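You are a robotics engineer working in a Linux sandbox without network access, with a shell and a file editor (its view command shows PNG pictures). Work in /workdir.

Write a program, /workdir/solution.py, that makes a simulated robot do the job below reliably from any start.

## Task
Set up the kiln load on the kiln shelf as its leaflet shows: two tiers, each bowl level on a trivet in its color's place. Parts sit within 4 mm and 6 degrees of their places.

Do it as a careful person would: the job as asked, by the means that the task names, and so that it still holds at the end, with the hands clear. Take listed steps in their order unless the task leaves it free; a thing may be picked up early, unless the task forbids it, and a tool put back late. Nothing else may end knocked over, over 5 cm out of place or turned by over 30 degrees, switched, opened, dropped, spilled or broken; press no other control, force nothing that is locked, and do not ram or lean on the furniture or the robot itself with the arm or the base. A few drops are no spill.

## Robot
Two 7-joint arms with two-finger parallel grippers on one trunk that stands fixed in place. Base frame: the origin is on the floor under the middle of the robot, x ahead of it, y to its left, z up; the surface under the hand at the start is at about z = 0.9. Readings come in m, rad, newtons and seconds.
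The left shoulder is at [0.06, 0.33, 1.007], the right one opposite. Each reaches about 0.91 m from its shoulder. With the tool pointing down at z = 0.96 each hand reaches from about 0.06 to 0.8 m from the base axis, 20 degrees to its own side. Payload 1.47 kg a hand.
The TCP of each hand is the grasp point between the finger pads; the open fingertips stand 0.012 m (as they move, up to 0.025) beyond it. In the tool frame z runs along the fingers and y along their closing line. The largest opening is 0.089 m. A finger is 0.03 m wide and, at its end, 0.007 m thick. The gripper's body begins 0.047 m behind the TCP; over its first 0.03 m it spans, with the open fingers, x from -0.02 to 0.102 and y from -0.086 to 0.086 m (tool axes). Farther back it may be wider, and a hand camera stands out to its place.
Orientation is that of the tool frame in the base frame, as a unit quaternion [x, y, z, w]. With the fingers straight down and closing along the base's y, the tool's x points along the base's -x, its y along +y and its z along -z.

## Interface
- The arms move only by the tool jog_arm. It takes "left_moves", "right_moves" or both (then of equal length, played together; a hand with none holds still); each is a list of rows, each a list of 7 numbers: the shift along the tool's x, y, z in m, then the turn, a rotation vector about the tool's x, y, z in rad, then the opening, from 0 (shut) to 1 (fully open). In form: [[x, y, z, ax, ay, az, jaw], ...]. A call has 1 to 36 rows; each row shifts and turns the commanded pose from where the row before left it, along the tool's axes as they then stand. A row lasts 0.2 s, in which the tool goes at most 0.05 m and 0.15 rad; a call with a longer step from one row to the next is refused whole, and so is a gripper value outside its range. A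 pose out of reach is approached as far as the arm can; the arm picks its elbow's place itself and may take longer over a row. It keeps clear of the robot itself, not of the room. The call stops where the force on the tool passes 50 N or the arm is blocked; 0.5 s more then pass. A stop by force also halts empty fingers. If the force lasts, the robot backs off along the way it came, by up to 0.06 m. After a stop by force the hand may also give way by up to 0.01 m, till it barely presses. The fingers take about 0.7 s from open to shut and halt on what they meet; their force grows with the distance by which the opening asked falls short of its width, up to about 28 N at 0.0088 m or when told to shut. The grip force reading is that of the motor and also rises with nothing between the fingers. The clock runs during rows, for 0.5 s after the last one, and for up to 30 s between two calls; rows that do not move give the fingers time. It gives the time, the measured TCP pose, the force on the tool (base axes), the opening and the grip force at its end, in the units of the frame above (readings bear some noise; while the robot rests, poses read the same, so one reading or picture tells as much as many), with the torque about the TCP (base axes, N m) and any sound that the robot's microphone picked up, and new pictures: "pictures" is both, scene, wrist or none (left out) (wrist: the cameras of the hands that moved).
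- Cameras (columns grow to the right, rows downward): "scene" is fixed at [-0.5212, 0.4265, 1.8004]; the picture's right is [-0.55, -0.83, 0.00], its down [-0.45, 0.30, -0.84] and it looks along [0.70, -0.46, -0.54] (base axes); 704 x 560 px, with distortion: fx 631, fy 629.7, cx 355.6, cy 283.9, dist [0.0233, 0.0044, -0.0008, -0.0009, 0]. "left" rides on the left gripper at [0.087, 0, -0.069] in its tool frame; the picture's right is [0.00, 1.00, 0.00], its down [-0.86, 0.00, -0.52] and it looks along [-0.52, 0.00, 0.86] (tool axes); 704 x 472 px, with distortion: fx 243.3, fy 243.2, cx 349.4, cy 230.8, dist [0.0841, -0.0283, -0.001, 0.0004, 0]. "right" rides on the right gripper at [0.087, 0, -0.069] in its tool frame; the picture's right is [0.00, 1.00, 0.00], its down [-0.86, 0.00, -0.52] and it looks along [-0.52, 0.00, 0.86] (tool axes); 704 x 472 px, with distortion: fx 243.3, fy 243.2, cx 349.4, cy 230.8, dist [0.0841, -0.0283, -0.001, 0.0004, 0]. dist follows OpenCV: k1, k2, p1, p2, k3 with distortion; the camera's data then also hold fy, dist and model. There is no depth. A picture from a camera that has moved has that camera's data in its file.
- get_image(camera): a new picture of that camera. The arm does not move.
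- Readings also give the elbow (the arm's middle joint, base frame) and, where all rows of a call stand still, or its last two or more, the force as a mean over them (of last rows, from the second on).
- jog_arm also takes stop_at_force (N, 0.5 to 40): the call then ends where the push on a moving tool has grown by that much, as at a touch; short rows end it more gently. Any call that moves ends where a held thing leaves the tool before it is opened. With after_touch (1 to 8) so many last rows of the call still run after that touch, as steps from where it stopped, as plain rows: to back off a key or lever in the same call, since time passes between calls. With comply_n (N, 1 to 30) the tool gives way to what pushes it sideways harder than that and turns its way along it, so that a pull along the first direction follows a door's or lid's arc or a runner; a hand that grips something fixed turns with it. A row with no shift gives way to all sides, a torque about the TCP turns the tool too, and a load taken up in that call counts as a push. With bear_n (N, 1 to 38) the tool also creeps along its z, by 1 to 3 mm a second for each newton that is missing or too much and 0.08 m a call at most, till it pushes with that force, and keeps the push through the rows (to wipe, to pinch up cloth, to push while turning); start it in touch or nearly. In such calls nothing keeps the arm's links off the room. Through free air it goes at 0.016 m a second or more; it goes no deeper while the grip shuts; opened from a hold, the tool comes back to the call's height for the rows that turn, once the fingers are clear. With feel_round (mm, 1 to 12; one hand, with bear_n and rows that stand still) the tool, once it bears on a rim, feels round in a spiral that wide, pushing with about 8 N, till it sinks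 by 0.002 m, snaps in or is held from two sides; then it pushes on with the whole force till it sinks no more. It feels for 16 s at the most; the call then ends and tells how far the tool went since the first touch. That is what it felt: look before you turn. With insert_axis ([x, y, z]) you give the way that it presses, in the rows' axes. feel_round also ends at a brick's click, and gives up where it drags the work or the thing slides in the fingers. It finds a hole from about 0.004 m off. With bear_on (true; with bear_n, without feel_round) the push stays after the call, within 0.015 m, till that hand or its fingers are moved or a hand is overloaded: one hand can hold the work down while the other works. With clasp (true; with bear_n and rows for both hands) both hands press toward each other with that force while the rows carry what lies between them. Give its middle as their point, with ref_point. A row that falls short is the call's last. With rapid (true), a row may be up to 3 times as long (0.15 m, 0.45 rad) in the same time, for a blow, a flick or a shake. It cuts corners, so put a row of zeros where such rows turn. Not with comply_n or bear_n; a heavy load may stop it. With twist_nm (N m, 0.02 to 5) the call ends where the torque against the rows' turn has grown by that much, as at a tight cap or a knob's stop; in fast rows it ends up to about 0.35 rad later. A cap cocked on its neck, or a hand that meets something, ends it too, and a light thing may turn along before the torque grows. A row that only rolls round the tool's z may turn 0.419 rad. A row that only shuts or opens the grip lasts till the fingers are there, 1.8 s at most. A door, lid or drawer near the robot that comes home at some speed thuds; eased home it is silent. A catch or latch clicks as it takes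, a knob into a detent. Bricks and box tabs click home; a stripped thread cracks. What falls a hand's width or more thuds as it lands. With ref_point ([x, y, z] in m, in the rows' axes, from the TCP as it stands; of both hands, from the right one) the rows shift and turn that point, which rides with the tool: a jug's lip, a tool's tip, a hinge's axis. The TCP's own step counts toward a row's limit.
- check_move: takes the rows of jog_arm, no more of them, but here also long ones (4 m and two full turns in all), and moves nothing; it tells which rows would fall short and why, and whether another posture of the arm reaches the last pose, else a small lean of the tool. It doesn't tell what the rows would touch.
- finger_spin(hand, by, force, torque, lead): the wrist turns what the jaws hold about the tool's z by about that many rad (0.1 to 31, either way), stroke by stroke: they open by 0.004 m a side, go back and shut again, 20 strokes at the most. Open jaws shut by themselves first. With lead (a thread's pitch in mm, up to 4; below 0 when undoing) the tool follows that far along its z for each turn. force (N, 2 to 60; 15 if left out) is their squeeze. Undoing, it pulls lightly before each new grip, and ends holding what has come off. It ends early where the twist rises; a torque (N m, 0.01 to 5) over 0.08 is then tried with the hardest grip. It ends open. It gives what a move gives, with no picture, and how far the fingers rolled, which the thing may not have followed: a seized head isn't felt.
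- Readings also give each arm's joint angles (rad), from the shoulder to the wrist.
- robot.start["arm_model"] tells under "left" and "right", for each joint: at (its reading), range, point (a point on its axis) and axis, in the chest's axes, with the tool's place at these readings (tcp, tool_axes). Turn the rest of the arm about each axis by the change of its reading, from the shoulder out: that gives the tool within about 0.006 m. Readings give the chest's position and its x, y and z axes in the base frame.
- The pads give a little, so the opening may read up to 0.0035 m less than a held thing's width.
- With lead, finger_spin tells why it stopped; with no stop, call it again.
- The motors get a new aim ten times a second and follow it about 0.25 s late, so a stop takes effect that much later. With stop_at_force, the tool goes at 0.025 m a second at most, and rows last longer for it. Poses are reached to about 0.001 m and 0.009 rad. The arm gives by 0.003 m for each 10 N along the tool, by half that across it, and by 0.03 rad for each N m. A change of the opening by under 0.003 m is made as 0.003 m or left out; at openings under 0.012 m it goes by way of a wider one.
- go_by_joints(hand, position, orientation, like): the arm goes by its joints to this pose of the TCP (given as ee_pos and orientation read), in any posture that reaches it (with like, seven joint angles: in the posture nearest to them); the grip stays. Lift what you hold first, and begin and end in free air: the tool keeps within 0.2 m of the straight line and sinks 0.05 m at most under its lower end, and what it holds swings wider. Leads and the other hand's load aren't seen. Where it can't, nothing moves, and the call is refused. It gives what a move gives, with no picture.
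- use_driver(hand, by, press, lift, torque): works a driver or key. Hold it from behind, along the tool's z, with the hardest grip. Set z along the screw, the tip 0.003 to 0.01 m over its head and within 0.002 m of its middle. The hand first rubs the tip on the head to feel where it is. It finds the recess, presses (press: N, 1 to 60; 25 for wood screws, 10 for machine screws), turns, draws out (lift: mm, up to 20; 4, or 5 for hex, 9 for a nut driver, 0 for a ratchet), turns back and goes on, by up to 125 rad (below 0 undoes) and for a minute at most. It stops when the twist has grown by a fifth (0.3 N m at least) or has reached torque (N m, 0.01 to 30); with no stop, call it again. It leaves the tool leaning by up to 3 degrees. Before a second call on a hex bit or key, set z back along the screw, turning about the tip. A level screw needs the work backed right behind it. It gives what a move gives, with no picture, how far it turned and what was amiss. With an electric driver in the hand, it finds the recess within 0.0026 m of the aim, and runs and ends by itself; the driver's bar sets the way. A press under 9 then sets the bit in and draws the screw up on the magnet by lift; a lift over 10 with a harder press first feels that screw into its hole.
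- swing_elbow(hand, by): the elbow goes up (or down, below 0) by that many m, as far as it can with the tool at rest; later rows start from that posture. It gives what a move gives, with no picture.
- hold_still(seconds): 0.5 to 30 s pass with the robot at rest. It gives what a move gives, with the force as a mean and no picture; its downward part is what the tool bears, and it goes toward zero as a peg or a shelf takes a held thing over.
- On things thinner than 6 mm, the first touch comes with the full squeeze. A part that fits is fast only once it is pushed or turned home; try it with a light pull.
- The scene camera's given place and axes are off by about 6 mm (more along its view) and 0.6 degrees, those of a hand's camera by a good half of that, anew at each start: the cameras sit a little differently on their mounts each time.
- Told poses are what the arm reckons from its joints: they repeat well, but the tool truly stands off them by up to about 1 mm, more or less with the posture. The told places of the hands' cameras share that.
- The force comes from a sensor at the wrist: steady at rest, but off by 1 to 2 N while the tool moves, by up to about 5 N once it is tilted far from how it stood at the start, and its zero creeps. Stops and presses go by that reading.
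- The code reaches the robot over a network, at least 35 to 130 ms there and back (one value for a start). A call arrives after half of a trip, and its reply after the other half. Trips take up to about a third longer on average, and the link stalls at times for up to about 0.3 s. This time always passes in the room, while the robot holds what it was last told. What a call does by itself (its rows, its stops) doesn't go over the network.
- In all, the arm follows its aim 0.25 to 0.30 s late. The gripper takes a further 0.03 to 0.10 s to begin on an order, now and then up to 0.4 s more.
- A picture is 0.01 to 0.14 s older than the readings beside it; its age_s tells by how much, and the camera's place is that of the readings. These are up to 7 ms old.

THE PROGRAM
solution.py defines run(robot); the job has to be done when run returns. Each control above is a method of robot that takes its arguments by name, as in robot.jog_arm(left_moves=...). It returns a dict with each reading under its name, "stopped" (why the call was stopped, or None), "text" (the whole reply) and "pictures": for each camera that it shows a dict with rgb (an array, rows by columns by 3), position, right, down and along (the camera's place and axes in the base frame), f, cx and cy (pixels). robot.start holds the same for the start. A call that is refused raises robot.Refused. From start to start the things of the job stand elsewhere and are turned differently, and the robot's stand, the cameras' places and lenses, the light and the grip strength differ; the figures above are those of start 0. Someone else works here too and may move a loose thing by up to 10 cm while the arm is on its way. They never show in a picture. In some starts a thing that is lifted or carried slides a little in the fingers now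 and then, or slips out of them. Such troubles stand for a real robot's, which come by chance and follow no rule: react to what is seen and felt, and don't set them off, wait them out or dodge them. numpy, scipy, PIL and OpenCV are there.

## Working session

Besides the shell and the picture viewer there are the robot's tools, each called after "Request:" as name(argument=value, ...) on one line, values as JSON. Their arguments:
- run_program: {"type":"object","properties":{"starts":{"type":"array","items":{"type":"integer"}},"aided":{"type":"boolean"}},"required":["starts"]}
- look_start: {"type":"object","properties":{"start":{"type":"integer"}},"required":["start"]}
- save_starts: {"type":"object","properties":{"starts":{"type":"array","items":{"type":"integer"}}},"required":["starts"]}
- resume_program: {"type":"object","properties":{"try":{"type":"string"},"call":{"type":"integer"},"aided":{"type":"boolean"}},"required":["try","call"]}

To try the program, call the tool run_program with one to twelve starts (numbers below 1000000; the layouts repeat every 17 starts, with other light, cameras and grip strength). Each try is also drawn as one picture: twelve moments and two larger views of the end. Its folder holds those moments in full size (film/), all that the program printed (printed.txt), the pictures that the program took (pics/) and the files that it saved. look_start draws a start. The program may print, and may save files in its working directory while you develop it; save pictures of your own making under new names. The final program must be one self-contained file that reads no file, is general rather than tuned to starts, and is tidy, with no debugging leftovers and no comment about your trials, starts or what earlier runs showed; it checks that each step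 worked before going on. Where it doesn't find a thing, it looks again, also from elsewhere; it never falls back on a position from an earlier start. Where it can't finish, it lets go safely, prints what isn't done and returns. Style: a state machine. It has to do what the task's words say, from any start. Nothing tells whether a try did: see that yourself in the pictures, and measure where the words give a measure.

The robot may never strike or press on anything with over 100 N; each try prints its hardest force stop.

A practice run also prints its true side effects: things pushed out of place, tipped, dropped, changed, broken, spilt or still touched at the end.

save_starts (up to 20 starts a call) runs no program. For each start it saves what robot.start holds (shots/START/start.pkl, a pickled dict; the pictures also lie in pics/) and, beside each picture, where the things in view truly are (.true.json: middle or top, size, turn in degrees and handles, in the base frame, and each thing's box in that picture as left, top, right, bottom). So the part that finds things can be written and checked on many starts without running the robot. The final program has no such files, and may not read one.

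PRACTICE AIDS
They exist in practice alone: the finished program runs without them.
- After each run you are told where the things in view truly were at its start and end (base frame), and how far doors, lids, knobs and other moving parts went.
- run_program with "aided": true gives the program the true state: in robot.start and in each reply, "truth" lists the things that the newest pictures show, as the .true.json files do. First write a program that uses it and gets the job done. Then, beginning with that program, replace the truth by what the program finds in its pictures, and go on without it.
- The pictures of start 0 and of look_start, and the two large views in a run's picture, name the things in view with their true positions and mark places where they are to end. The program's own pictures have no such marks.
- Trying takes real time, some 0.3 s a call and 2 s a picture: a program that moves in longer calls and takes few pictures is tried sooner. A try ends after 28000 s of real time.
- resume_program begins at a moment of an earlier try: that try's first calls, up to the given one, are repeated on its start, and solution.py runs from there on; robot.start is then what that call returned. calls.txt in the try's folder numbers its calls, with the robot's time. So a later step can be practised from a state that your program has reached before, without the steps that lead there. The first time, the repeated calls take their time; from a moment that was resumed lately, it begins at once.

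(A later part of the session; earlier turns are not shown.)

Request:
run_program(starts=[0,1,2,3,4,5,6,7,8])

```text
start 0: the program ran to its end; ended at 44 s after 18 calls; force stops 0; side effects: none; picture: runs/008_start0/film.png
truly, at the start (base frame, m): kiln shelf middle [0.437, -0.004, 0.907], turned -82.0 degrees; kiln post middle [0.489, 0.204, 0.927], turned -161.0 degrees; kiln post middle [0.588, 0.08, 0.927], turned 141.0 degrees; kiln post middle [0.414, 0.172, 0.927], turned -120.0 degrees; kiln post middle [0.621, -0.261, 0.927], turned -113.0 degrees; steel deck middle [0.485, -0.217, 0.92], turned -92.0 degrees; wing trivet middle [0.258, 0.157, 0.91], turned 169.0 degrees; red enamel bowl middle [0.581, -0.422, 0.91], turned -158.0 degrees; wing trivet middle [0.269, 0.037, 0.91], turned 125.0 degrees; yellow enamel bowl middle [0.64, -0.202, 0.91], turned -71.0 degrees; wing trivet middle [0.569, 0.17, 0.91], turned -127.0 degrees; green enamel bowl middle [0.276, -0.057, 0.91], turned 48.0 degrees; wing trivet middle [0.569, 0.338, 0.91], turned -45.0 degrees; blue enamel bowl middle [0.647, -0.333, 0.91], turned -98.0 degrees; wing trivet middle [0.439, 0.437, 0.91], turned 26.0 degrees; orange enamel bowl middle [0.46, -0.409, 0.91], turned 145.0 degrees
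truly, at the end (base frame, m): kiln shelf middle [0.437, -0.004, 0.907], turned -82.0 degrees; kiln post middle [0.489, 0.204, 0.927], turned -161.0 degrees; kiln post middle [0.588, 0.08, 0.927], turned 141.0 degrees; kiln post middle [0.414, 0.172, 0.927], turned -120.0 degrees; kiln post middle [0.621, -0.261, 0.927], turned -113.0 degrees; steel deck middle [0.485, -0.217, 0.92], turned -92.0 degrees; wing trivet middle [0.258, 0.157, 0.91], turned 169.0 degrees; red enamel bowl middle [0.581, -0.422, 0.91], turned -158.0 degrees; wing trivet middle [0.269, 0.037, 0.91], turned 125.0 degrees; yellow enamel bowl middle [0.64, -0.202, 0.91], turned -71.0 degrees; wing trivet middle [0.569, 0.17, 0.91], turned -127.0 degrees; green enamel bowl middle [0.276, -0.057, 0.91], turned 48.0 degrees; wing trivet middle [0.569, 0.338, 0.91], turned -45.0 degrees; blue enamel bowl middle [0.647, -0.333, 0.91], turned -98.0 degrees; wing trivet middle [0.439, 0.437, 0.91], turned 26.0 degrees; orange enamel bowl middle [0.46, -0.409, 0.91], turned 145.0 degrees

start 1: the program ran to its end; ended at 47 s after 18 calls; force stops 0; side effects: none; picture: runs/008_start1/film.png
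truly, at the start (base frame, m): kiln shelf middle [0.543, -0.105, 0.907], turned -93.0 degrees; kiln post middle [0.679, -0.195, 0.927], turned -174.0 degrees; kiln post middle [0.406, -0.089, 0.927], turned 162.0 degrees; kiln post middle [0.423, 0.055, 0.927], turned -105.0 degrees; kiln post middle [0.569, 0.062, 0.927], turned -112.0 degrees; steel deck middle [0.638, -0.325, 0.92], turned -92.0 degrees; wing trivet middle [0.489, 0.033, 0.91], turned -122.0 degrees; red enamel bowl middle [0.656, -0.571, 0.91], turned 109.0 degrees; wing trivet middle [0.723, 0.185, 0.91], turned 32.0 degrees; yellow enamel bowl middle [0.713, -0.089, 0.91], turned 125.0 degrees; wing trivet middle [0.682, -0.003, 0.91], turned -110.0 degrees; green enamel bowl middle [0.645, -0.49, 0.91], turned 94.0 degrees; wing trivet middle [0.625, 0.084, 0.91], turned -164.0 degrees; blue enamel bowl middle [0.778, -0.33, 0.91], turned -58.0 degrees; wing trivet middle [0.421, 0.165, 0.91], turned 140.0 degrees; orange enamel bowl middle [0.798, -0.487, 0.91], turned -17.0 degrees
truly, at the end (base frame, m): kiln shelf middle [0.543, -0.105, 0.907], turned -93.0 degrees; kiln post middle [0.679, -0.195, 0.927], turned -174.0 degrees; kiln post middle [0.406, -0.089, 0.927], turned 162.0 degrees; kiln post middle [0.423, 0.055, 0.927], turned -105.0 degrees; kiln post middle [0.569, 0.062, 0.927], turned -112.0 degrees; steel deck middle [0.638, -0.325, 0.92], turned -92.0 degrees; wing trivet middle [0.489, 0.033, 0.91], turned -122.0 degrees; red enamel bowl middle [0.656, -0.571, 0.91], turned 109.0 degrees; wing trivet middle [0.723, 0.185, 0.91], turned 32.0 degrees; yellow enamel bowl middle [0.713, -0.089, 0.91], turned 125.0 degrees; wing trivet middle [0.682, -0.003, 0.91],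 turned -110.0 degrees; green enamel bowl middle [0.645, -0.49, 0.91], turned 94.0 degrees; wing trivet middle [0.625, 0.084, 0.91], turned -164.0 degrees; blue enamel bowl middle [0.778, -0.33, 0.91], turned -58.0 degrees; wing trivet middle [0.421, 0.165, 0.91], turned 140.0 degrees; orange enamel bowl middle [0.798, -0.487, 0.91], turned -17.0 degrees

start 2: the program ran to its end; ended at 45 s after 18 calls; force stops 0; side effects: none; picture: runs/008_start2/film.png
truly, at the start (base frame, m): kiln shelf middle [0.514, -0.19, 0.907], turned -96.0 degrees; kiln post middle [0.432, 0.048, 0.927], turned 140.0 degrees; kiln post middle [0.391, -0.035, 0.927], turned 3.0 degrees; kiln post middle [0.66, -0.074, 0.927], turned -69.0 degrees; kiln post middle [0.379, -0.315, 0.927], turned 125.0 degrees; steel deck middle [0.58, -0.393, 0.92], turned -89.0 degrees; wing trivet middle [0.372, -0.184, 0.91], turned -19.0 degrees; red enamel bowl middle [0.575, -0.636, 0.91], turned -101.0 degrees; wing trivet middle [0.659, -0.143, 0.91], turned -69.0 degrees; yellow enamel bowl middle [0.745, -0.402, 0.91], turned -78.0 degrees; wing trivet middle [0.38, 0.225, 0.91], turned -77.0 degrees; green enamel bowl middle [0.521, -0.528, 0.91], turned 167.0 degrees; wing trivet middle [0.54, -0.029, 0.91], turned -58.0 degrees; blue enamel bowl middle [0.685, -0.621, 0.91], turned -64.0 degrees; wing trivet middle [0.452, -0.008, 0.91], turned 100.0 degrees; orange enamel bowl middle [0.714, -0.488, 0.91], turned -65.0 degrees
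truly, at the end (base frame, m): kiln shelf middle [0.514, -0.19, 0.907], turned -96.0 degrees; kiln post middle [0.432, 0.048, 0.927], turned 140.0 degrees; kiln post middle [0.391, -0.035, 0.927], turned 3.0 degrees; kiln post middle [0.66, -0.074, 0.927], turned -69.0 degrees; kiln post middle [0.379, -0.315, 0.927], turned 125.0 degrees; steel deck middle [0.58, -0.393, 0.92], turned -89.0 degrees; wing trivet middle [0.372, -0.184, 0.91], turned -19.0 degrees; red enamel bowl middle [0.575, -0.636, 0.91], turned -101.0 degrees; wing trivet middle [0.659, -0.143, 0.91], turned -69.0 degrees; yellow enamel bowl middle [0.745, -0.402, 0.91], turned -78.0 degrees; wing trivet middle [0.38, 0.225, 0.91], turned -77.0 degrees; green enamel bowl middle [0.521, -0.528, 0.91], turned 167.0 degrees; wing trivet middle [0.54, -0.029, 0.91], turned -58.0 degrees; blue enamel bowl middle [0.685, -0.621, 0.91], turned -64.0 degrees; wing trivet middle [0.452, -0.008, 0.91], turned 100.0 degrees; orange enamel bowl middle [0.714, -0.488, 0.91], turned -65.0 degrees

start 3: the program ran to its end; ended at 46 s after 18 calls; force stops 0; side effects: none; picture: runs/008_start3/film.png
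truly, at the start (base frame, m): kiln shelf middle [0.415, -0.195, 0.907], turned -90.0 degrees; kiln post middle [0.438, -0.061, 0.927], turned 88.0 degrees; kiln post middle [0.338, 0.018, 0.927], turned 56.0 degrees; kiln post middle [0.565, -0.16, 0.927], turned -28.0 degrees; kiln post middle [0.556, -0.051, 0.927], turned 135.0 degrees; steel deck middle [0.511, -0.405, 0.92], turned -92.0 degrees; wing trivet middle [0.256, -0.141, 0.91], turned -176.0 degrees; red enamel bowl middle [0.645, -0.534, 0.91], turned -93.0 degrees; wing trivet middle [0.269, -0.046, 0.91], turned -103.0 degrees; yellow enamel bowl middle [0.566, -0.567, 0.91], turned 90.0 degrees; wing trivet middle [0.269, -0.26, 0.91], turned 117.0 degrees; green enamel bowl middle [0.434, -0.745, 0.91], turned -45.0 degrees; wing trivet middle [0.304, 0.127, 0.91], turned -20.0 degrees; blue enamel bowl middle [0.6, -0.689, 0.91], turned 137.0 degrees; wing trivet middle [0.275, 0.034, 0.91], turned -149.0 degrees; orange enamel bowl middle [0.416, -0.538, 0.91], turned 14.0 degrees
truly, at the end (base frame, m): kiln shelf middle [0.415, -0.195, 0.907], turned -90.0 degrees; kiln post middle [0.438, -0.061, 0.927], turned 88.0 degrees; kiln post middle [0.338, 0.018, 0.927], turned 56.0 degrees; kiln post middle [0.565, -0.16, 0.927], turned -28.0 degrees; kiln post middle [0.556, -0.051, 0.927], turned 135.0 degrees; steel deck middle [0.511, -0.405, 0.92], turned -92.0 degrees; wing trivet middle [0.256, -0.141, 0.91], turned -176.0 degrees; red enamel bowl middle [0.645, -0.534, 0.91], turned -93.0 degrees; wing trivet middle [0.269, -0.046, 0.91], turned -103.0 degrees; yellow enamel bowl middle [0.566, -0.567, 0.91], turned 90.0 degrees; wing trivet middle [0.269, -0.26, 0.91], turned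 117.0 degrees; green enamel bowl middle [0.434, -0.745, 0.91], turned -45.0 degrees; wing trivet middle [0.304, 0.127, 0.91], turned -20.0 degrees; blue enamel bowl middle [0.6, -0.689, 0.91], turned 137.0 degrees; wing trivet middle [0.275, 0.034, 0.91], turned -149.0 degrees; orange enamel bowl middle [0.416, -0.538, 0.91], turned 14.0 degrees

start 4: the program ran to its end; ended at 43 s after 18 calls; force stops 0; side effects: none; picture: runs/008_start4/film.png
truly, at the start (base frame, m): kiln shelf middle [0.415, -0.095, 0.907], turned -90.0 degrees; kiln post middle [0.536, -0.076, 0.927], turned -100.0 degrees; kiln post middle [0.643, -0.395, 0.927], turned 35.0 degrees; kiln post middle [0.448, 0.036, 0.927], turned 140.0 degrees; kiln post middle [0.358, -0.215, 0.927], turned 107.0 degrees; steel deck middle [0.5, -0.298, 0.92], turned -85.0 degrees; wing trivet middle [0.267, -0.026, 0.91], turned -93.0 degrees; red enamel bowl middle [0.513, -0.562, 0.91], turned 5.0 degrees; wing trivet middle [0.305, 0.053, 0.91], turned 120.0 degrees; yellow enamel bowl middle [0.555, -0.137, 0.91], turned -47.0 degrees; wing trivet middle [0.427, 0.099, 0.91], turned -78.0 degrees; green enamel bowl middle [0.611, -0.515, 0.91], turned -108.0 degrees; wing trivet middle [0.546, 0.05, 0.91], turned -53.0 degrees; blue enamel bowl middle [0.442, -0.64, 0.91], turned -156.0 degrees; wing trivet middle [0.323, 0.162, 0.91], turned -12.0 degrees; orange enamel bowl middle [0.616, -0.617, 0.91], turned 129.0 degrees
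truly, at the end (base frame, m): kiln shelf middle [0.415, -0.095, 0.907], turned -90.0 degrees; kiln post middle [0.536, -0.076, 0.927], turned -100.0 degrees; kiln post middle [0.448, 0.036, 0.927], turned 140.0 degrees; kiln post middle [0.358, -0.215, 0.927], turned 107.0 degrees; steel deck middle [0.5, -0.298, 0.92], turned -85.0 degrees; wing trivet middle [0.267, -0.026, 0.91], turned -93.0 degrees; red enamel bowl middle [0.513, -0.562, 0.91], turned 5.0 degrees; wing trivet middle [0.305, 0.053, 0.91], turned 120.0 degrees; yellow enamel bowl middle [0.555, -0.137, 0.91], turned -47.0 degrees; wing trivet middle [0.427, 0.099, 0.91], turned -78.0 degrees; green enamel bowl middle [0.611, -0.515, 0.91], turned -108.0 degrees; wing trivet middle [0.546, 0.05, 0.91], turned -53.0 degrees; blue enamel bowl middle [0.442, -0.64, 0.91], turned -156.0 degrees; wing trivet middle [0.323, 0.162, 0.91], turned -12.0 degrees; orange enamel bowl middle [0.616, -0.617, 0.91], turned 129.0 degrees; wing trivet middle [0.514, 0.13, 0.91], turned -172.0 degrees

start 5: the program ran to its end; ended at 47 s after 18 calls; force stops 0; side effects: none; picture: runs/008_start5/film.png
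truly, at the start (base frame, m): kiln shelf middle [0.51, -0.062, 0.907], turned -90.0 degrees; kiln post middle [0.467, 0.079, 0.927], turned -52.0 degrees; kiln post middle [0.56, 0.078, 0.927], turned 171.0 degrees; kiln post middle [0.386, -0.161, 0.927], turned 105.0 degrees; kiln post middle [0.514, -0.442, 0.927], turned 88.0 degrees; steel deck middle [0.6, -0.26, 0.92], turned -90.0 degrees; wing trivet middle [0.367, -0.092, 0.91], turned 131.0 degrees; red enamel bowl middle [0.734, -0.522, 0.91], turned 25.0 degrees; wing trivet middle [0.383, 0.121, 0.91], turned -52.0 degrees; yellow enamel bowl middle [0.739, -0.194, 0.91], turned 60.0 degrees; wing trivet middle [0.618, 0.072, 0.91], turned -5.0 degrees; green enamel bowl middle [0.584, -0.396, 0.91], turned -161.0 degrees; wing trivet middle [0.625, 0.173, 0.91], turned -148.0 degrees; blue enamel bowl middle [0.665, -0.432, 0.91], turned -177.0 degrees; wing trivet middle [0.629, 0.244, 0.91], turned -104.0 degrees; orange enamel bowl middle [0.748, -0.308, 0.91], turned -127.0 degrees
truly, at the end (base frame, m): kiln shelf middle [0.51, -0.062, 0.907], turned -90.0 degrees; kiln post middle [0.467, 0.079, 0.927], turned -52.0 degrees; kiln post middle [0.56, 0.078, 0.927], turned 171.0 degrees; kiln post middle [0.386, -0.161, 0.927], turned 105.0 degrees; kiln post middle [0.514, -0.442, 0.927], turned 88.0 degrees; steel deck middle [0.6, -0.26, 0.92], turned -90.0 degrees; wing trivet middle [0.367, -0.092, 0.91], turned 131.0 degrees; red enamel bowl middle [0.734, -0.522, 0.91], turned 25.0 degrees; wing trivet middle [0.383, 0.121, 0.91], turned -52.0 degrees; yellow enamel bowl middle [0.739, -0.194, 0.91], turned 60.0 degrees; wing trivet middle [0.618, 0.072, 0.91], turned -5.0 degrees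; green enamel bowl middle [0.584, -0.396, 0.91], turned -161.0 degrees; wing trivet middle [0.625, 0.173, 0.91], turned -148.0 degrees; blue enamel bowl middle [0.665, -0.432, 0.91], turned -177.0 degrees; wing trivet middle [0.629, 0.244, 0.91], turned -104.0 degrees; orange enamel bowl middle [0.748, -0.308, 0.91], turned -127.0 degrees

start 6: the program ran to its end; ended at 48 s after 18 calls; force stops 0; side effects: none; picture: runs/008_start6/film.png
truly, at the start (base frame, m): kiln shelf middle [0.346, -0.164, 0.907], turned 2.0 degrees; kiln post middle [0.546, -0.042, 0.927], turned -7.0 degrees; kiln post middle [0.421, -0.012, 0.927], turned -10.0 degrees; kiln post middle [0.58, -0.095, 0.927], turned -178.0 degrees; kiln post middle [0.557, -0.166, 0.927], turned 94.0 degrees; steel deck middle [0.64, -0.371, 0.92], turned -2.0 degrees; wing trivet middle [0.259, -0.029, 0.91], turned -101.0 degrees; red enamel bowl middle [0.648, -0.534, 0.91], turned -19.0 degrees; wing trivet middle [0.353, 0.014, 0.91], turned 42.0 degrees; yellow enamel bowl middle [0.485, -0.307, 0.91], turned -161.0 degrees; wing trivet middle [0.479, -0.001, 0.91], turned 158.0 degrees; green enamel bowl middle [0.428, -0.554, 0.91], turned 97.0 degrees; wing trivet middle [0.516, 0.128, 0.91], turned -58.0 degrees; blue enamel bowl middle [0.612, -0.615, 0.91], turned 57.0 degrees; wing trivet middle [0.293, 0.235, 0.91], turned 29.0 degrees; orange enamel bowl middle [0.472, -0.451, 0.91], turned -114.0 degrees
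truly, at the end (base frame, m): kiln shelf middle [0.346, -0.164, 0.907], turned 2.0 degrees; kiln post middle [0.546, -0.042, 0.927], turned -7.0 degrees; kiln post middle [0.421, -0.012, 0.927], turned -10.0 degrees; kiln post middle [0.58, -0.095, 0.927], turned -178.0 degrees; kiln post middle [0.557, -0.166, 0.927], turned 94.0 degrees; steel deck middle [0.64, -0.371, 0.92], turned -2.0 degrees; wing trivet middle [0.259, -0.029, 0.91], turned -101.0 degrees; red enamel bowl middle [0.648, -0.534, 0.91], turned -19.0 degrees; wing trivet middle [0.353, 0.014, 0.91], turned 42.0 degrees; yellow enamel bowl middle [0.485, -0.307, 0.91], turned -161.0 degrees; wing trivet middle [0.479, -0.001, 0.91], turned 158.0 degrees; green enamel bowl middle [0.428, -0.554, 0.91], turned 97.0 degrees; wing trivet middle [0.516, 0.128, 0.91], turned -58.0 degrees; blue enamel bowl middle [0.612, -0.615, 0.91], turned 57.0 degrees; wing trivet middle [0.293, 0.235, 0.91], turned 29.0 degrees; orange enamel bowl middle [0.472, -0.451, 0.91], turned -114.0 degrees

start 7: the program ran to its end; ended at 47 s after 18 calls; force stops 0; side effects: none; picture: runs/008_start7/film.png
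truly, at the start (base frame, m): kiln shelf middle [0.515, -0.195, 0.907], turned -90.0 degrees; kiln post middle [0.646, -0.05, 0.927], turned -128.0 degrees; kiln post middle [0.636, 0.047, 0.927], turned 14.0 degrees; kiln post middle [0.66, -0.224, 0.927], turned 133.0 degrees; kiln post middle [0.498, -0.026, 0.927], turned 28.0 degrees; steel deck middle [0.597, -0.393, 0.92], turned -90.0 degrees; wing trivet middle [0.586, -0.014, 0.91], turned 10.0 degrees; red enamel bowl middle [0.54, -0.567, 0.91], turned -38.0 degrees; wing trivet middle [0.465, 0.198, 0.91], turned 23.0 degrees; yellow enamel bowl middle [0.739, -0.348, 0.91], turned -85.0 degrees; wing trivet middle [0.374, -0.222, 0.91], turned -174.0 degrees; green enamel bowl middle [0.732, -0.518, 0.91], turned 27.0 degrees; wing trivet middle [0.435, -0.05, 0.91], turned -107.0 degrees; blue enamel bowl middle [0.634, -0.66, 0.91], turned 175.0 degrees; wing trivet middle [0.412, 0.035, 0.91], turned -77.0 degrees; orange enamel bowl middle [0.528, -0.642, 0.91], turned 155.0 degrees
truly, at the end (base frame, m): kiln shelf middle [0.515, -0.195, 0.907], turned -90.0 degrees; kiln post middle [0.646, -0.05, 0.927], turned -128.0 degrees; kiln post middle [0.636, 0.047, 0.927], turned 14.0 degrees; kiln post middle [0.66, -0.224, 0.927], turned 133.0 degrees; kiln post middle [0.498, -0.026, 0.927], turned 28.0 degrees; steel deck middle [0.597, -0.393, 0.92], turned -90.0 degrees; wing trivet middle [0.586, -0.014, 0.91], turned 10.0 degrees; red enamel bowl middle [0.54, -0.567, 0.91], turned -38.0 degrees; wing trivet middle [0.465, 0.198, 0.91], turned 23.0 degrees; yellow enamel bowl middle [0.739, -0.348, 0.91], turned -85.0 degrees; wing trivet middle [0.374, -0.222, 0.91], turned -174.0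 degrees; green enamel bowl middle [0.732, -0.518, 0.91], turned 27.0 degrees; wing trivet middle [0.435, -0.05, 0.91], turned -107.0 degrees; blue enamel bowl middle [0.634, -0.66, 0.91], turned 175.0 degrees; wing trivet middle [0.412, 0.035, 0.91], turned -77.0 degrees; orange enamel bowl middle [0.528, -0.642, 0.91], turned 155.0 degrees

start 8: the program ran to its end; ended at 47 s after 18 calls; force stops 0; side effects: none; picture: runs/008_start8/film.png
truly, at the start (base frame, m): kiln shelf middle [0.415, 0.005, 0.907], turned -90.0 degrees; kiln post middle [0.436, 0.178, 0.927], turned -172.0 degrees; kiln post middle [0.287, -0.098, 0.927], turned -122.0 degrees; kiln post middle [0.581, 0.05, 0.927], turned -62.0 degrees; kiln post middle [0.593, -0.055, 0.927], turned -122.0 degrees; steel deck middle [0.5, -0.21, 0.92], turned -90.0 degrees; wing trivet middle [0.266, 0.02, 0.91], turned 77.0 degrees; red enamel bowl middle [0.524, -0.467, 0.91], turned 160.0 degrees; wing trivet middle [0.377, 0.182, 0.91], turned 89.0 degrees; yellow enamel bowl middle [0.601, -0.423, 0.91], turned -40.0 degrees; wing trivet middle [0.559, 0.119, 0.91], turned -104.0 degrees; green enamel bowl middle [0.421, -0.363, 0.91], turned -81.0 degrees; wing trivet middle [0.514, 0.236, 0.91], turned -156.0 degrees; blue enamel bowl middle [0.523, -0.368, 0.91], turned -32.0 degrees; wing trivet middle [0.311, 0.434, 0.91], turned -84.0 degrees; orange enamel bowl middle [0.622, -0.52, 0.91], turned 107.0 degrees
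truly, at the end (base frame, m): kiln shelf middle [0.415, 0.005, 0.907], turned -90.0 degrees; kiln post middle [0.436, 0.178, 0.927], turned -172.0 degrees; kiln post middle [0.287, -0.098, 0.927], turned -122.0 degrees; kiln post middle [0.581, 0.05, 0.927], turned -62.0 degrees; kiln post middle [0.593, -0.055, 0.927], turned -122.0 degrees; steel deck middle [0.5, -0.21, 0.92], turned -90.0 degrees; wing trivet middle [0.266, 0.02, 0.91], turned 77.0 degrees; red enamel bowl middle [0.524, -0.467, 0.91], turned 160.0 degrees; wing trivet middle [0.377, 0.182, 0.91], turned 89.0 degrees; yellow enamel bowl middle [0.601, -0.423, 0.91], turned -40.0 degrees; wing trivet middle [0.559, 0.119, 0.91], turned -104.0 degrees; green enamel bowl middle [0.421, -0.363, 0.91], turned -81.0 degrees; wing trivet middle [0.514, 0.236, 0.91], turned -156.0 degrees; blue enamel bowl middle [0.523, -0.368, 0.91], turned -32.0 degrees; wing trivet middle [0.311, 0.434, 0.91], turned -84.0 degrees; orange enamel bowl middle [0.622, -0.52, 0.91], turned 107.0 degrees
```

```bash
cd /workdir; ls; echo ------; cat base.py; echo ------; cat ex.py; echo -----; cat dev0.py; echo -----; cat t1.py; cat mont.py
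```

```text
base.py
cal8.npy
camu.py
dev0.py
ex.py
lay.py
leaf.png
mont.py
pics
runs
shots
solution.py
src
start0
t1.py
t2.py
t3.py
t4.py
v.png
v0.png
v1.png
v2.png
------
import numpy as np, cv2, pickle, json, time
from scipy.spatial.transform import Rotation as Rot
np.set_printoptions(precision=4,suppress=True,linewidth=200)
def down(yaw=0.,pitch=0.):
    return Rot.from_euler('ZY',[yaw,-pitch]).as_matrix()@np.diag([-1.,1,-1])
class Arm:
    def __init__(s,robot,side):
        s.r=robot;s.side=side;s.sg=1 if side=='left' else -1;s.sh=np.array([.06,.33*s.sg,1.007]);s.jaw=1.;s.sync(robot.start);s.resync=False
    def az(s,p):return np.arctan2(p[1]-s.sh[1],p[0]-s.sh[0])
    def read(s,o):
        s.last=o;s.mp=np.array(o[s.side+'_ee_pos']);s.mR=Rot.from_quat(o[s.side+'_orientation']).as_matrix()
    def sync(s,o):
        s.read(o);s.p=s.mp;s.R=s.mR
        s.yaw=np.arctan2(-s.R[0,1],s.R[1,1]);s.pitch=np.arcsin(s.R[:,2]@[np.cos(s.yaw),np.sin(s.yaw),0])
    def phi(s,p,yaw):return (yaw-s.az(p))%(2*np.pi)
    def ready(s,p,yaw):
        p=np.array(p,float);az=s.az(p)
        o=s.r.go_by_joints(hand=s.side,position=p.tolist(),orientation=Rot.from_matrix(down(yaw)).as_quat().tolist(),like=[-s.sg*az,-.5,0,1.8,0,1.3,s.sg*(s.phi(p,yaw)-np.pi)])
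        s.sync(o)
    def move(s,p=None,yaw=None,pitch=None,jaw=None,step=0.045,pictures='none',still=0,**kw):
        p=s.p if p is None else np.array(p,float);yaw=s.yaw if yaw is None else yaw;pitch=s.pitch if pitch is None else pitch
        jaw=s.jaw if jaw is None else jaw
        dy=s.phi(p,yaw)-s.phi(s.p,s.yaw)+s.az(p)-s.az(s.p)
        n=max(1,int(np.ceil(max(np.linalg.norm(p-s.p)/step,np.hypot(dy,pitch-s.pitch)/0.14))))
        rows=[];Rc=s.R
        for i in range(1,n+1):
            Rn=down(s.yaw+dy*i/n,s.pitch+(pitch-s.pitch)*i/n)
            rows.append([*(Rc.T@(p-s.p)/n),*Rot.from_matrix(Rc.T@Rn).as_rotvec(),jaw]);Rc=Rn
        rows+=[[0]*6+[jaw]]*still
        rows=[[float(v) for v in r] for r in rows];n=len(rows)
        for i in range(0,n,36):
            o=s.r.jog_arm(**{s.side+'_moves':rows[i:i+36]},pictures=pictures if i+36>=n else 'none',**kw)
            if o['stopped']:break
        s.jaw=jaw;s.read(o);s.p,s.R,s.yaw,s.pitch=p,Rc,yaw,pitch
        if "out of reach" in o["text"] or o["stopped"]:print(s.side[0],p,'%.2f %.2f'%(yaw,pitch),'err',np.round((s.mp-p)*1000,1),'t',o['t'],(o['stopped'] or '')[:18],o[s.side+'_opening'],o[s.side+'_wrist_force'],np.round(o[s.side+'_joint angles'],1),'OUT' if 'out of reach' in o['text'] else '')
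        if o['stopped'] or 'out of reach' in o['text'] or s.resync:s.sync(o)
        return o
    def look(s,tgt,yaw,pitch,dist,ang=.3,**kw):
        # target lies ang rad off the tool's z, seen from the camera
        R=down(yaw,pitch);d=R@np.array([-np.sin(ang),0,np.cos(ang)])
        return s.move(np.array(tgt)-d*dist-R@np.array([.086,0,-.069]),yaw,pitch,pictures='wrist',**kw)
------
def run(robot):
    L=Arm(robot,'left');R=Arm(robot,'right');h=np.pi/2
    R.ready([.3,-.52,1.14],h)
    L.ready([.36,.37,1.12],h)
    for x,y,yaw,pi in ((.36,.37,h,0),(.36,.17,h,0),(.36,-.03,h,0),(.46,.05,3.,-.35),(.53,.0,-h,0),(.55,.18,-h,0),(.55,.37,-h,0)):
        L.move([x,y,1.12],yaw,pi,pictures='wrist')
    L.move([.3,.52,1.14],-h,0)
    for x,y,yaw,pi in ((.56,-.60,h,0),(.59,-.40,h,0),(.57,-.19,h,0),(.43,-.08,3.3,-.3),(.46,-.05,0,.3),(.36,-.03,-h,0),(.36,-.28,-h,0),(.36,-.58,-h,0)):
        R.move([x,y,1.12],yaw,pi,pictures='wrist')
-----
import numpy as np,cv2,json,glob
from scipy.spatial.transform import Rotation as Rot
from scipy.optimize import least_squares
np.set_printoptions(precision=4,suppress=True,linewidth=200)
class V:
    def __init__(s,f):
        c=json.load(open(f.replace('.png','.json')));s.c=c;s.f=f;s.rgb=cv2.imread(f)[...,::-1].astype(np.float32)
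        R=np.array([c['right'],c['down'],c['along']]).T;u,_,v=np.linalg.svd(R);s.R0=u@v;s.p0=np.array(c['position']);s.hand='left' if 'left' in f else 'right'
        s.set(np.zeros(6));s.sm=cv2.GaussianBlur(s.rgb,(0,0),.6)
    def set(s,d):
        s.R=s.R0@Rot.from_rotvec(d[3:]).as_matrix();s.p=s.p0+s.R0@d[:3]
    def proj(s,P):
        c=s.c;Q=(np.asarray(P)-s.p)@s.R;x=Q[...,0]/Q[...,2];y=Q[...,1]/Q[...,2];k1,k2,p1,p2,_=c['dist'];r=x*x+y*y;g=1+k1*r+k2*r*r
        return np.stack([c['f']*(x*g+2*p1*x*y+p2*(r+2*x*x))+c['cx'],c['fy']*(y*g+p1*(r+2*y*y)+2*p2*x*y)+c['cy']],-1)
    def ray(s,uv):
        c=s.c;K=np.array([[c['f'],0,c['cx']],[0,c['fy'],c['cy']],[0,0,1.]])
        n=cv2.undistortPointsIter(np.array(uv,float).reshape(-1,1,2),K,np.array(c['dist'],float),None,None,(3,30,1e-9)).reshape(-1,2)
        v=np.c_[n,np.ones(len(n))]@s.R.T;return v/np.linalg.norm(v,axis=1)[:,None]
    def samp(s,im,uv,I=cv2.INTER_CUBIC):
        uv=uv.astype(np.float32);return cv2.remap(im,uv[...,0],uv[...,1],I)
    def rect(s,o,ex,ey,w,h,res):
        u,v=np.meshgrid(np.arange(int(w/res))*res,np.arange(int(h/res))*res)
        return s.samp(s.rgb,s.proj(np.array(o)+u[...,None]*np.array(ex)+v[...,None]*np.array(ey)))
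    def edges(s,P,T,w,rng):
        a=s.proj(P);t=s.proj(P+T*1e-4)-a;t/=np.linalg.norm(t,axis=1)[:,None];n=np.c_[t[:,1],-t[:,0]]
        o=np.arange(-rng,rng+.1,.5);im=s.sm@np.float32(w)
        pr=sum(s.samp(im,a[:,None]+o[None,:,None]*n[:,None]+k*t[:,None]) for k in(-1,0,1))/3
        g=pr[:,2:]-pr[:,:-2];k=np.clip(np.argmax(g*np.exp(-.5*(o[1:-1]/rng)**2),1),1,g.shape[1]-2);i=np.arange(len(k))
        den=g[i,k-1]-2*g[i,k]+g[i,k+1];d=o[1:-1][k]+.5*np.clip(.5*(g[i,k-1]-g[i,k+1])/np.minimum(den,-1e-6),-1,1)
        ok=(g[i,k]>5)&(a[:,0]>5)&(a[:,0]<698)&(a[:,1]>5)&(a[:,1]<275)
        return a+n*d[:,None],n,ok
def poly(C,step,z,m=.002):
    P=[];T=[]
    for a,b in zip(C,np.roll(C,-1,0)):
        L=np.linalg.norm(b-a);t=(b-a)/L
        for u in np.linspace(m,L-m,int(L/step)):P.append([*(a+t*u),z]);T.append([*t,0])
    return np.array(P),np.array(T)
def Rz(a):return Rot.from_euler('z',a).as_matrix()
-----
from dev0 import *
d='runs/006_start8/pics/'
vs=[V(d+f+'.png') for f in '004_left 005_left 006_left 008_left 009_left 040_right 042_right 043_right 045_right 046_right'.split()]
P,T=poly(np.array([[-1,-1],[1,-1],[1,1],[-1,1]])*.09,.004,0)
x=np.r_[np.zeros(12),.415,.005,.914,-np.pi/2,1]
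def W(x):return (P*x[16])@Rz(x[15]).T+x[12:15]
def st(x):
    for v in vs:v.set(x[:6] if v.hand=='left' else x[6:12])
for rng in (9,5,3,2):
    st(x);ob=[v.edges(W(x),T@Rz(x[15]).T,(.7,.7,-.4),rng) for v in vs]
    def res(x):
        st(x);return [((v.proj(W(x))-q)*n).sum(1)[ok] for v,(q,n,ok) in zip(vs,ob)]
    x=least_squares(lambda x:np.concatenate(res(x)+[[(x[16]-1)*1e3]]),x,loss='soft_l1',f_scale=.3,x_scale=.001).x
    print(rng,x[:12]*1000,x[12:],[(len(r),round(np.median(r),2),round(r.std(),2)) for r in res(x)])
np.save('cal8.npy',x)
st(x)
R=Rz(x[15]);im=np.median([v.rect(x[12:15]+R@[-.1,.1,0],R[:,0],-R[:,1],.2,.2,.00025) for v in vs],0)
v=V('runs/003_start8/pics/022_right.png');v.set(x[6:12]);ims=[]
dv=[V(d+f+'_right.png') for f in ('048','049','050','052')]
for v in dv:v.set(x[6:12])
best=[]
for z in np.arange(.900,.915,.0005):
    a=[v.rect([.55,-.26+.1,z],[0,-1,0],[-1,0,0],.1,.1,.0004).mean(2) for v in dv];a=[i-cv2.GaussianBlur(i,(0,0),6) for i in a]
    best.append((np.mean([np.corrcoef(a[i].ravel(),a[j].ravel())[0,1] for i in range(4) for j in range(i)]),z))
print(sorted(best)[-4:]);z=max(best)[1]
im2=np.median([v.rect([.6,-.11,z],[0,-1,0],[-1,0,0],.2,.2,.00025) for v in dv],0)
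cv2.imwrite('v.png',np.hstack([im,im2])[...,::-1])
import sys,cv2,numpy as np
# mont.py cols scale files...
cols=int(sys.argv[1]);sc=float(sys.argv[2]);ims=[]
for f in sys.argv[3:]:
    im=cv2.imread(f)
    im=cv2.resize(im,None,fx=sc,fy=sc,interpolation=cv2.INTER_CUBIC if sc>1 else cv2.INTER_AREA)
    cv2.putText(im,f.split('/')[-1],(5,18),0,.6,(0,255,255),2);ims.append(im)
h=max(i.shape[0] for i in ims);w=max(i.shape[1] for i in ims)
ims=[cv2.copyMakeBorder(i,0,h-i.shape[0],0,w-i.shape[1],0) for i in ims]
while len(ims)%cols:ims.append(ims[0]*0)
cv2.imwrite('/workdir/v.png',np.vstack([np.hstack(ims[i:i+cols]) for i in range(0,len(ims),cols)]))
```

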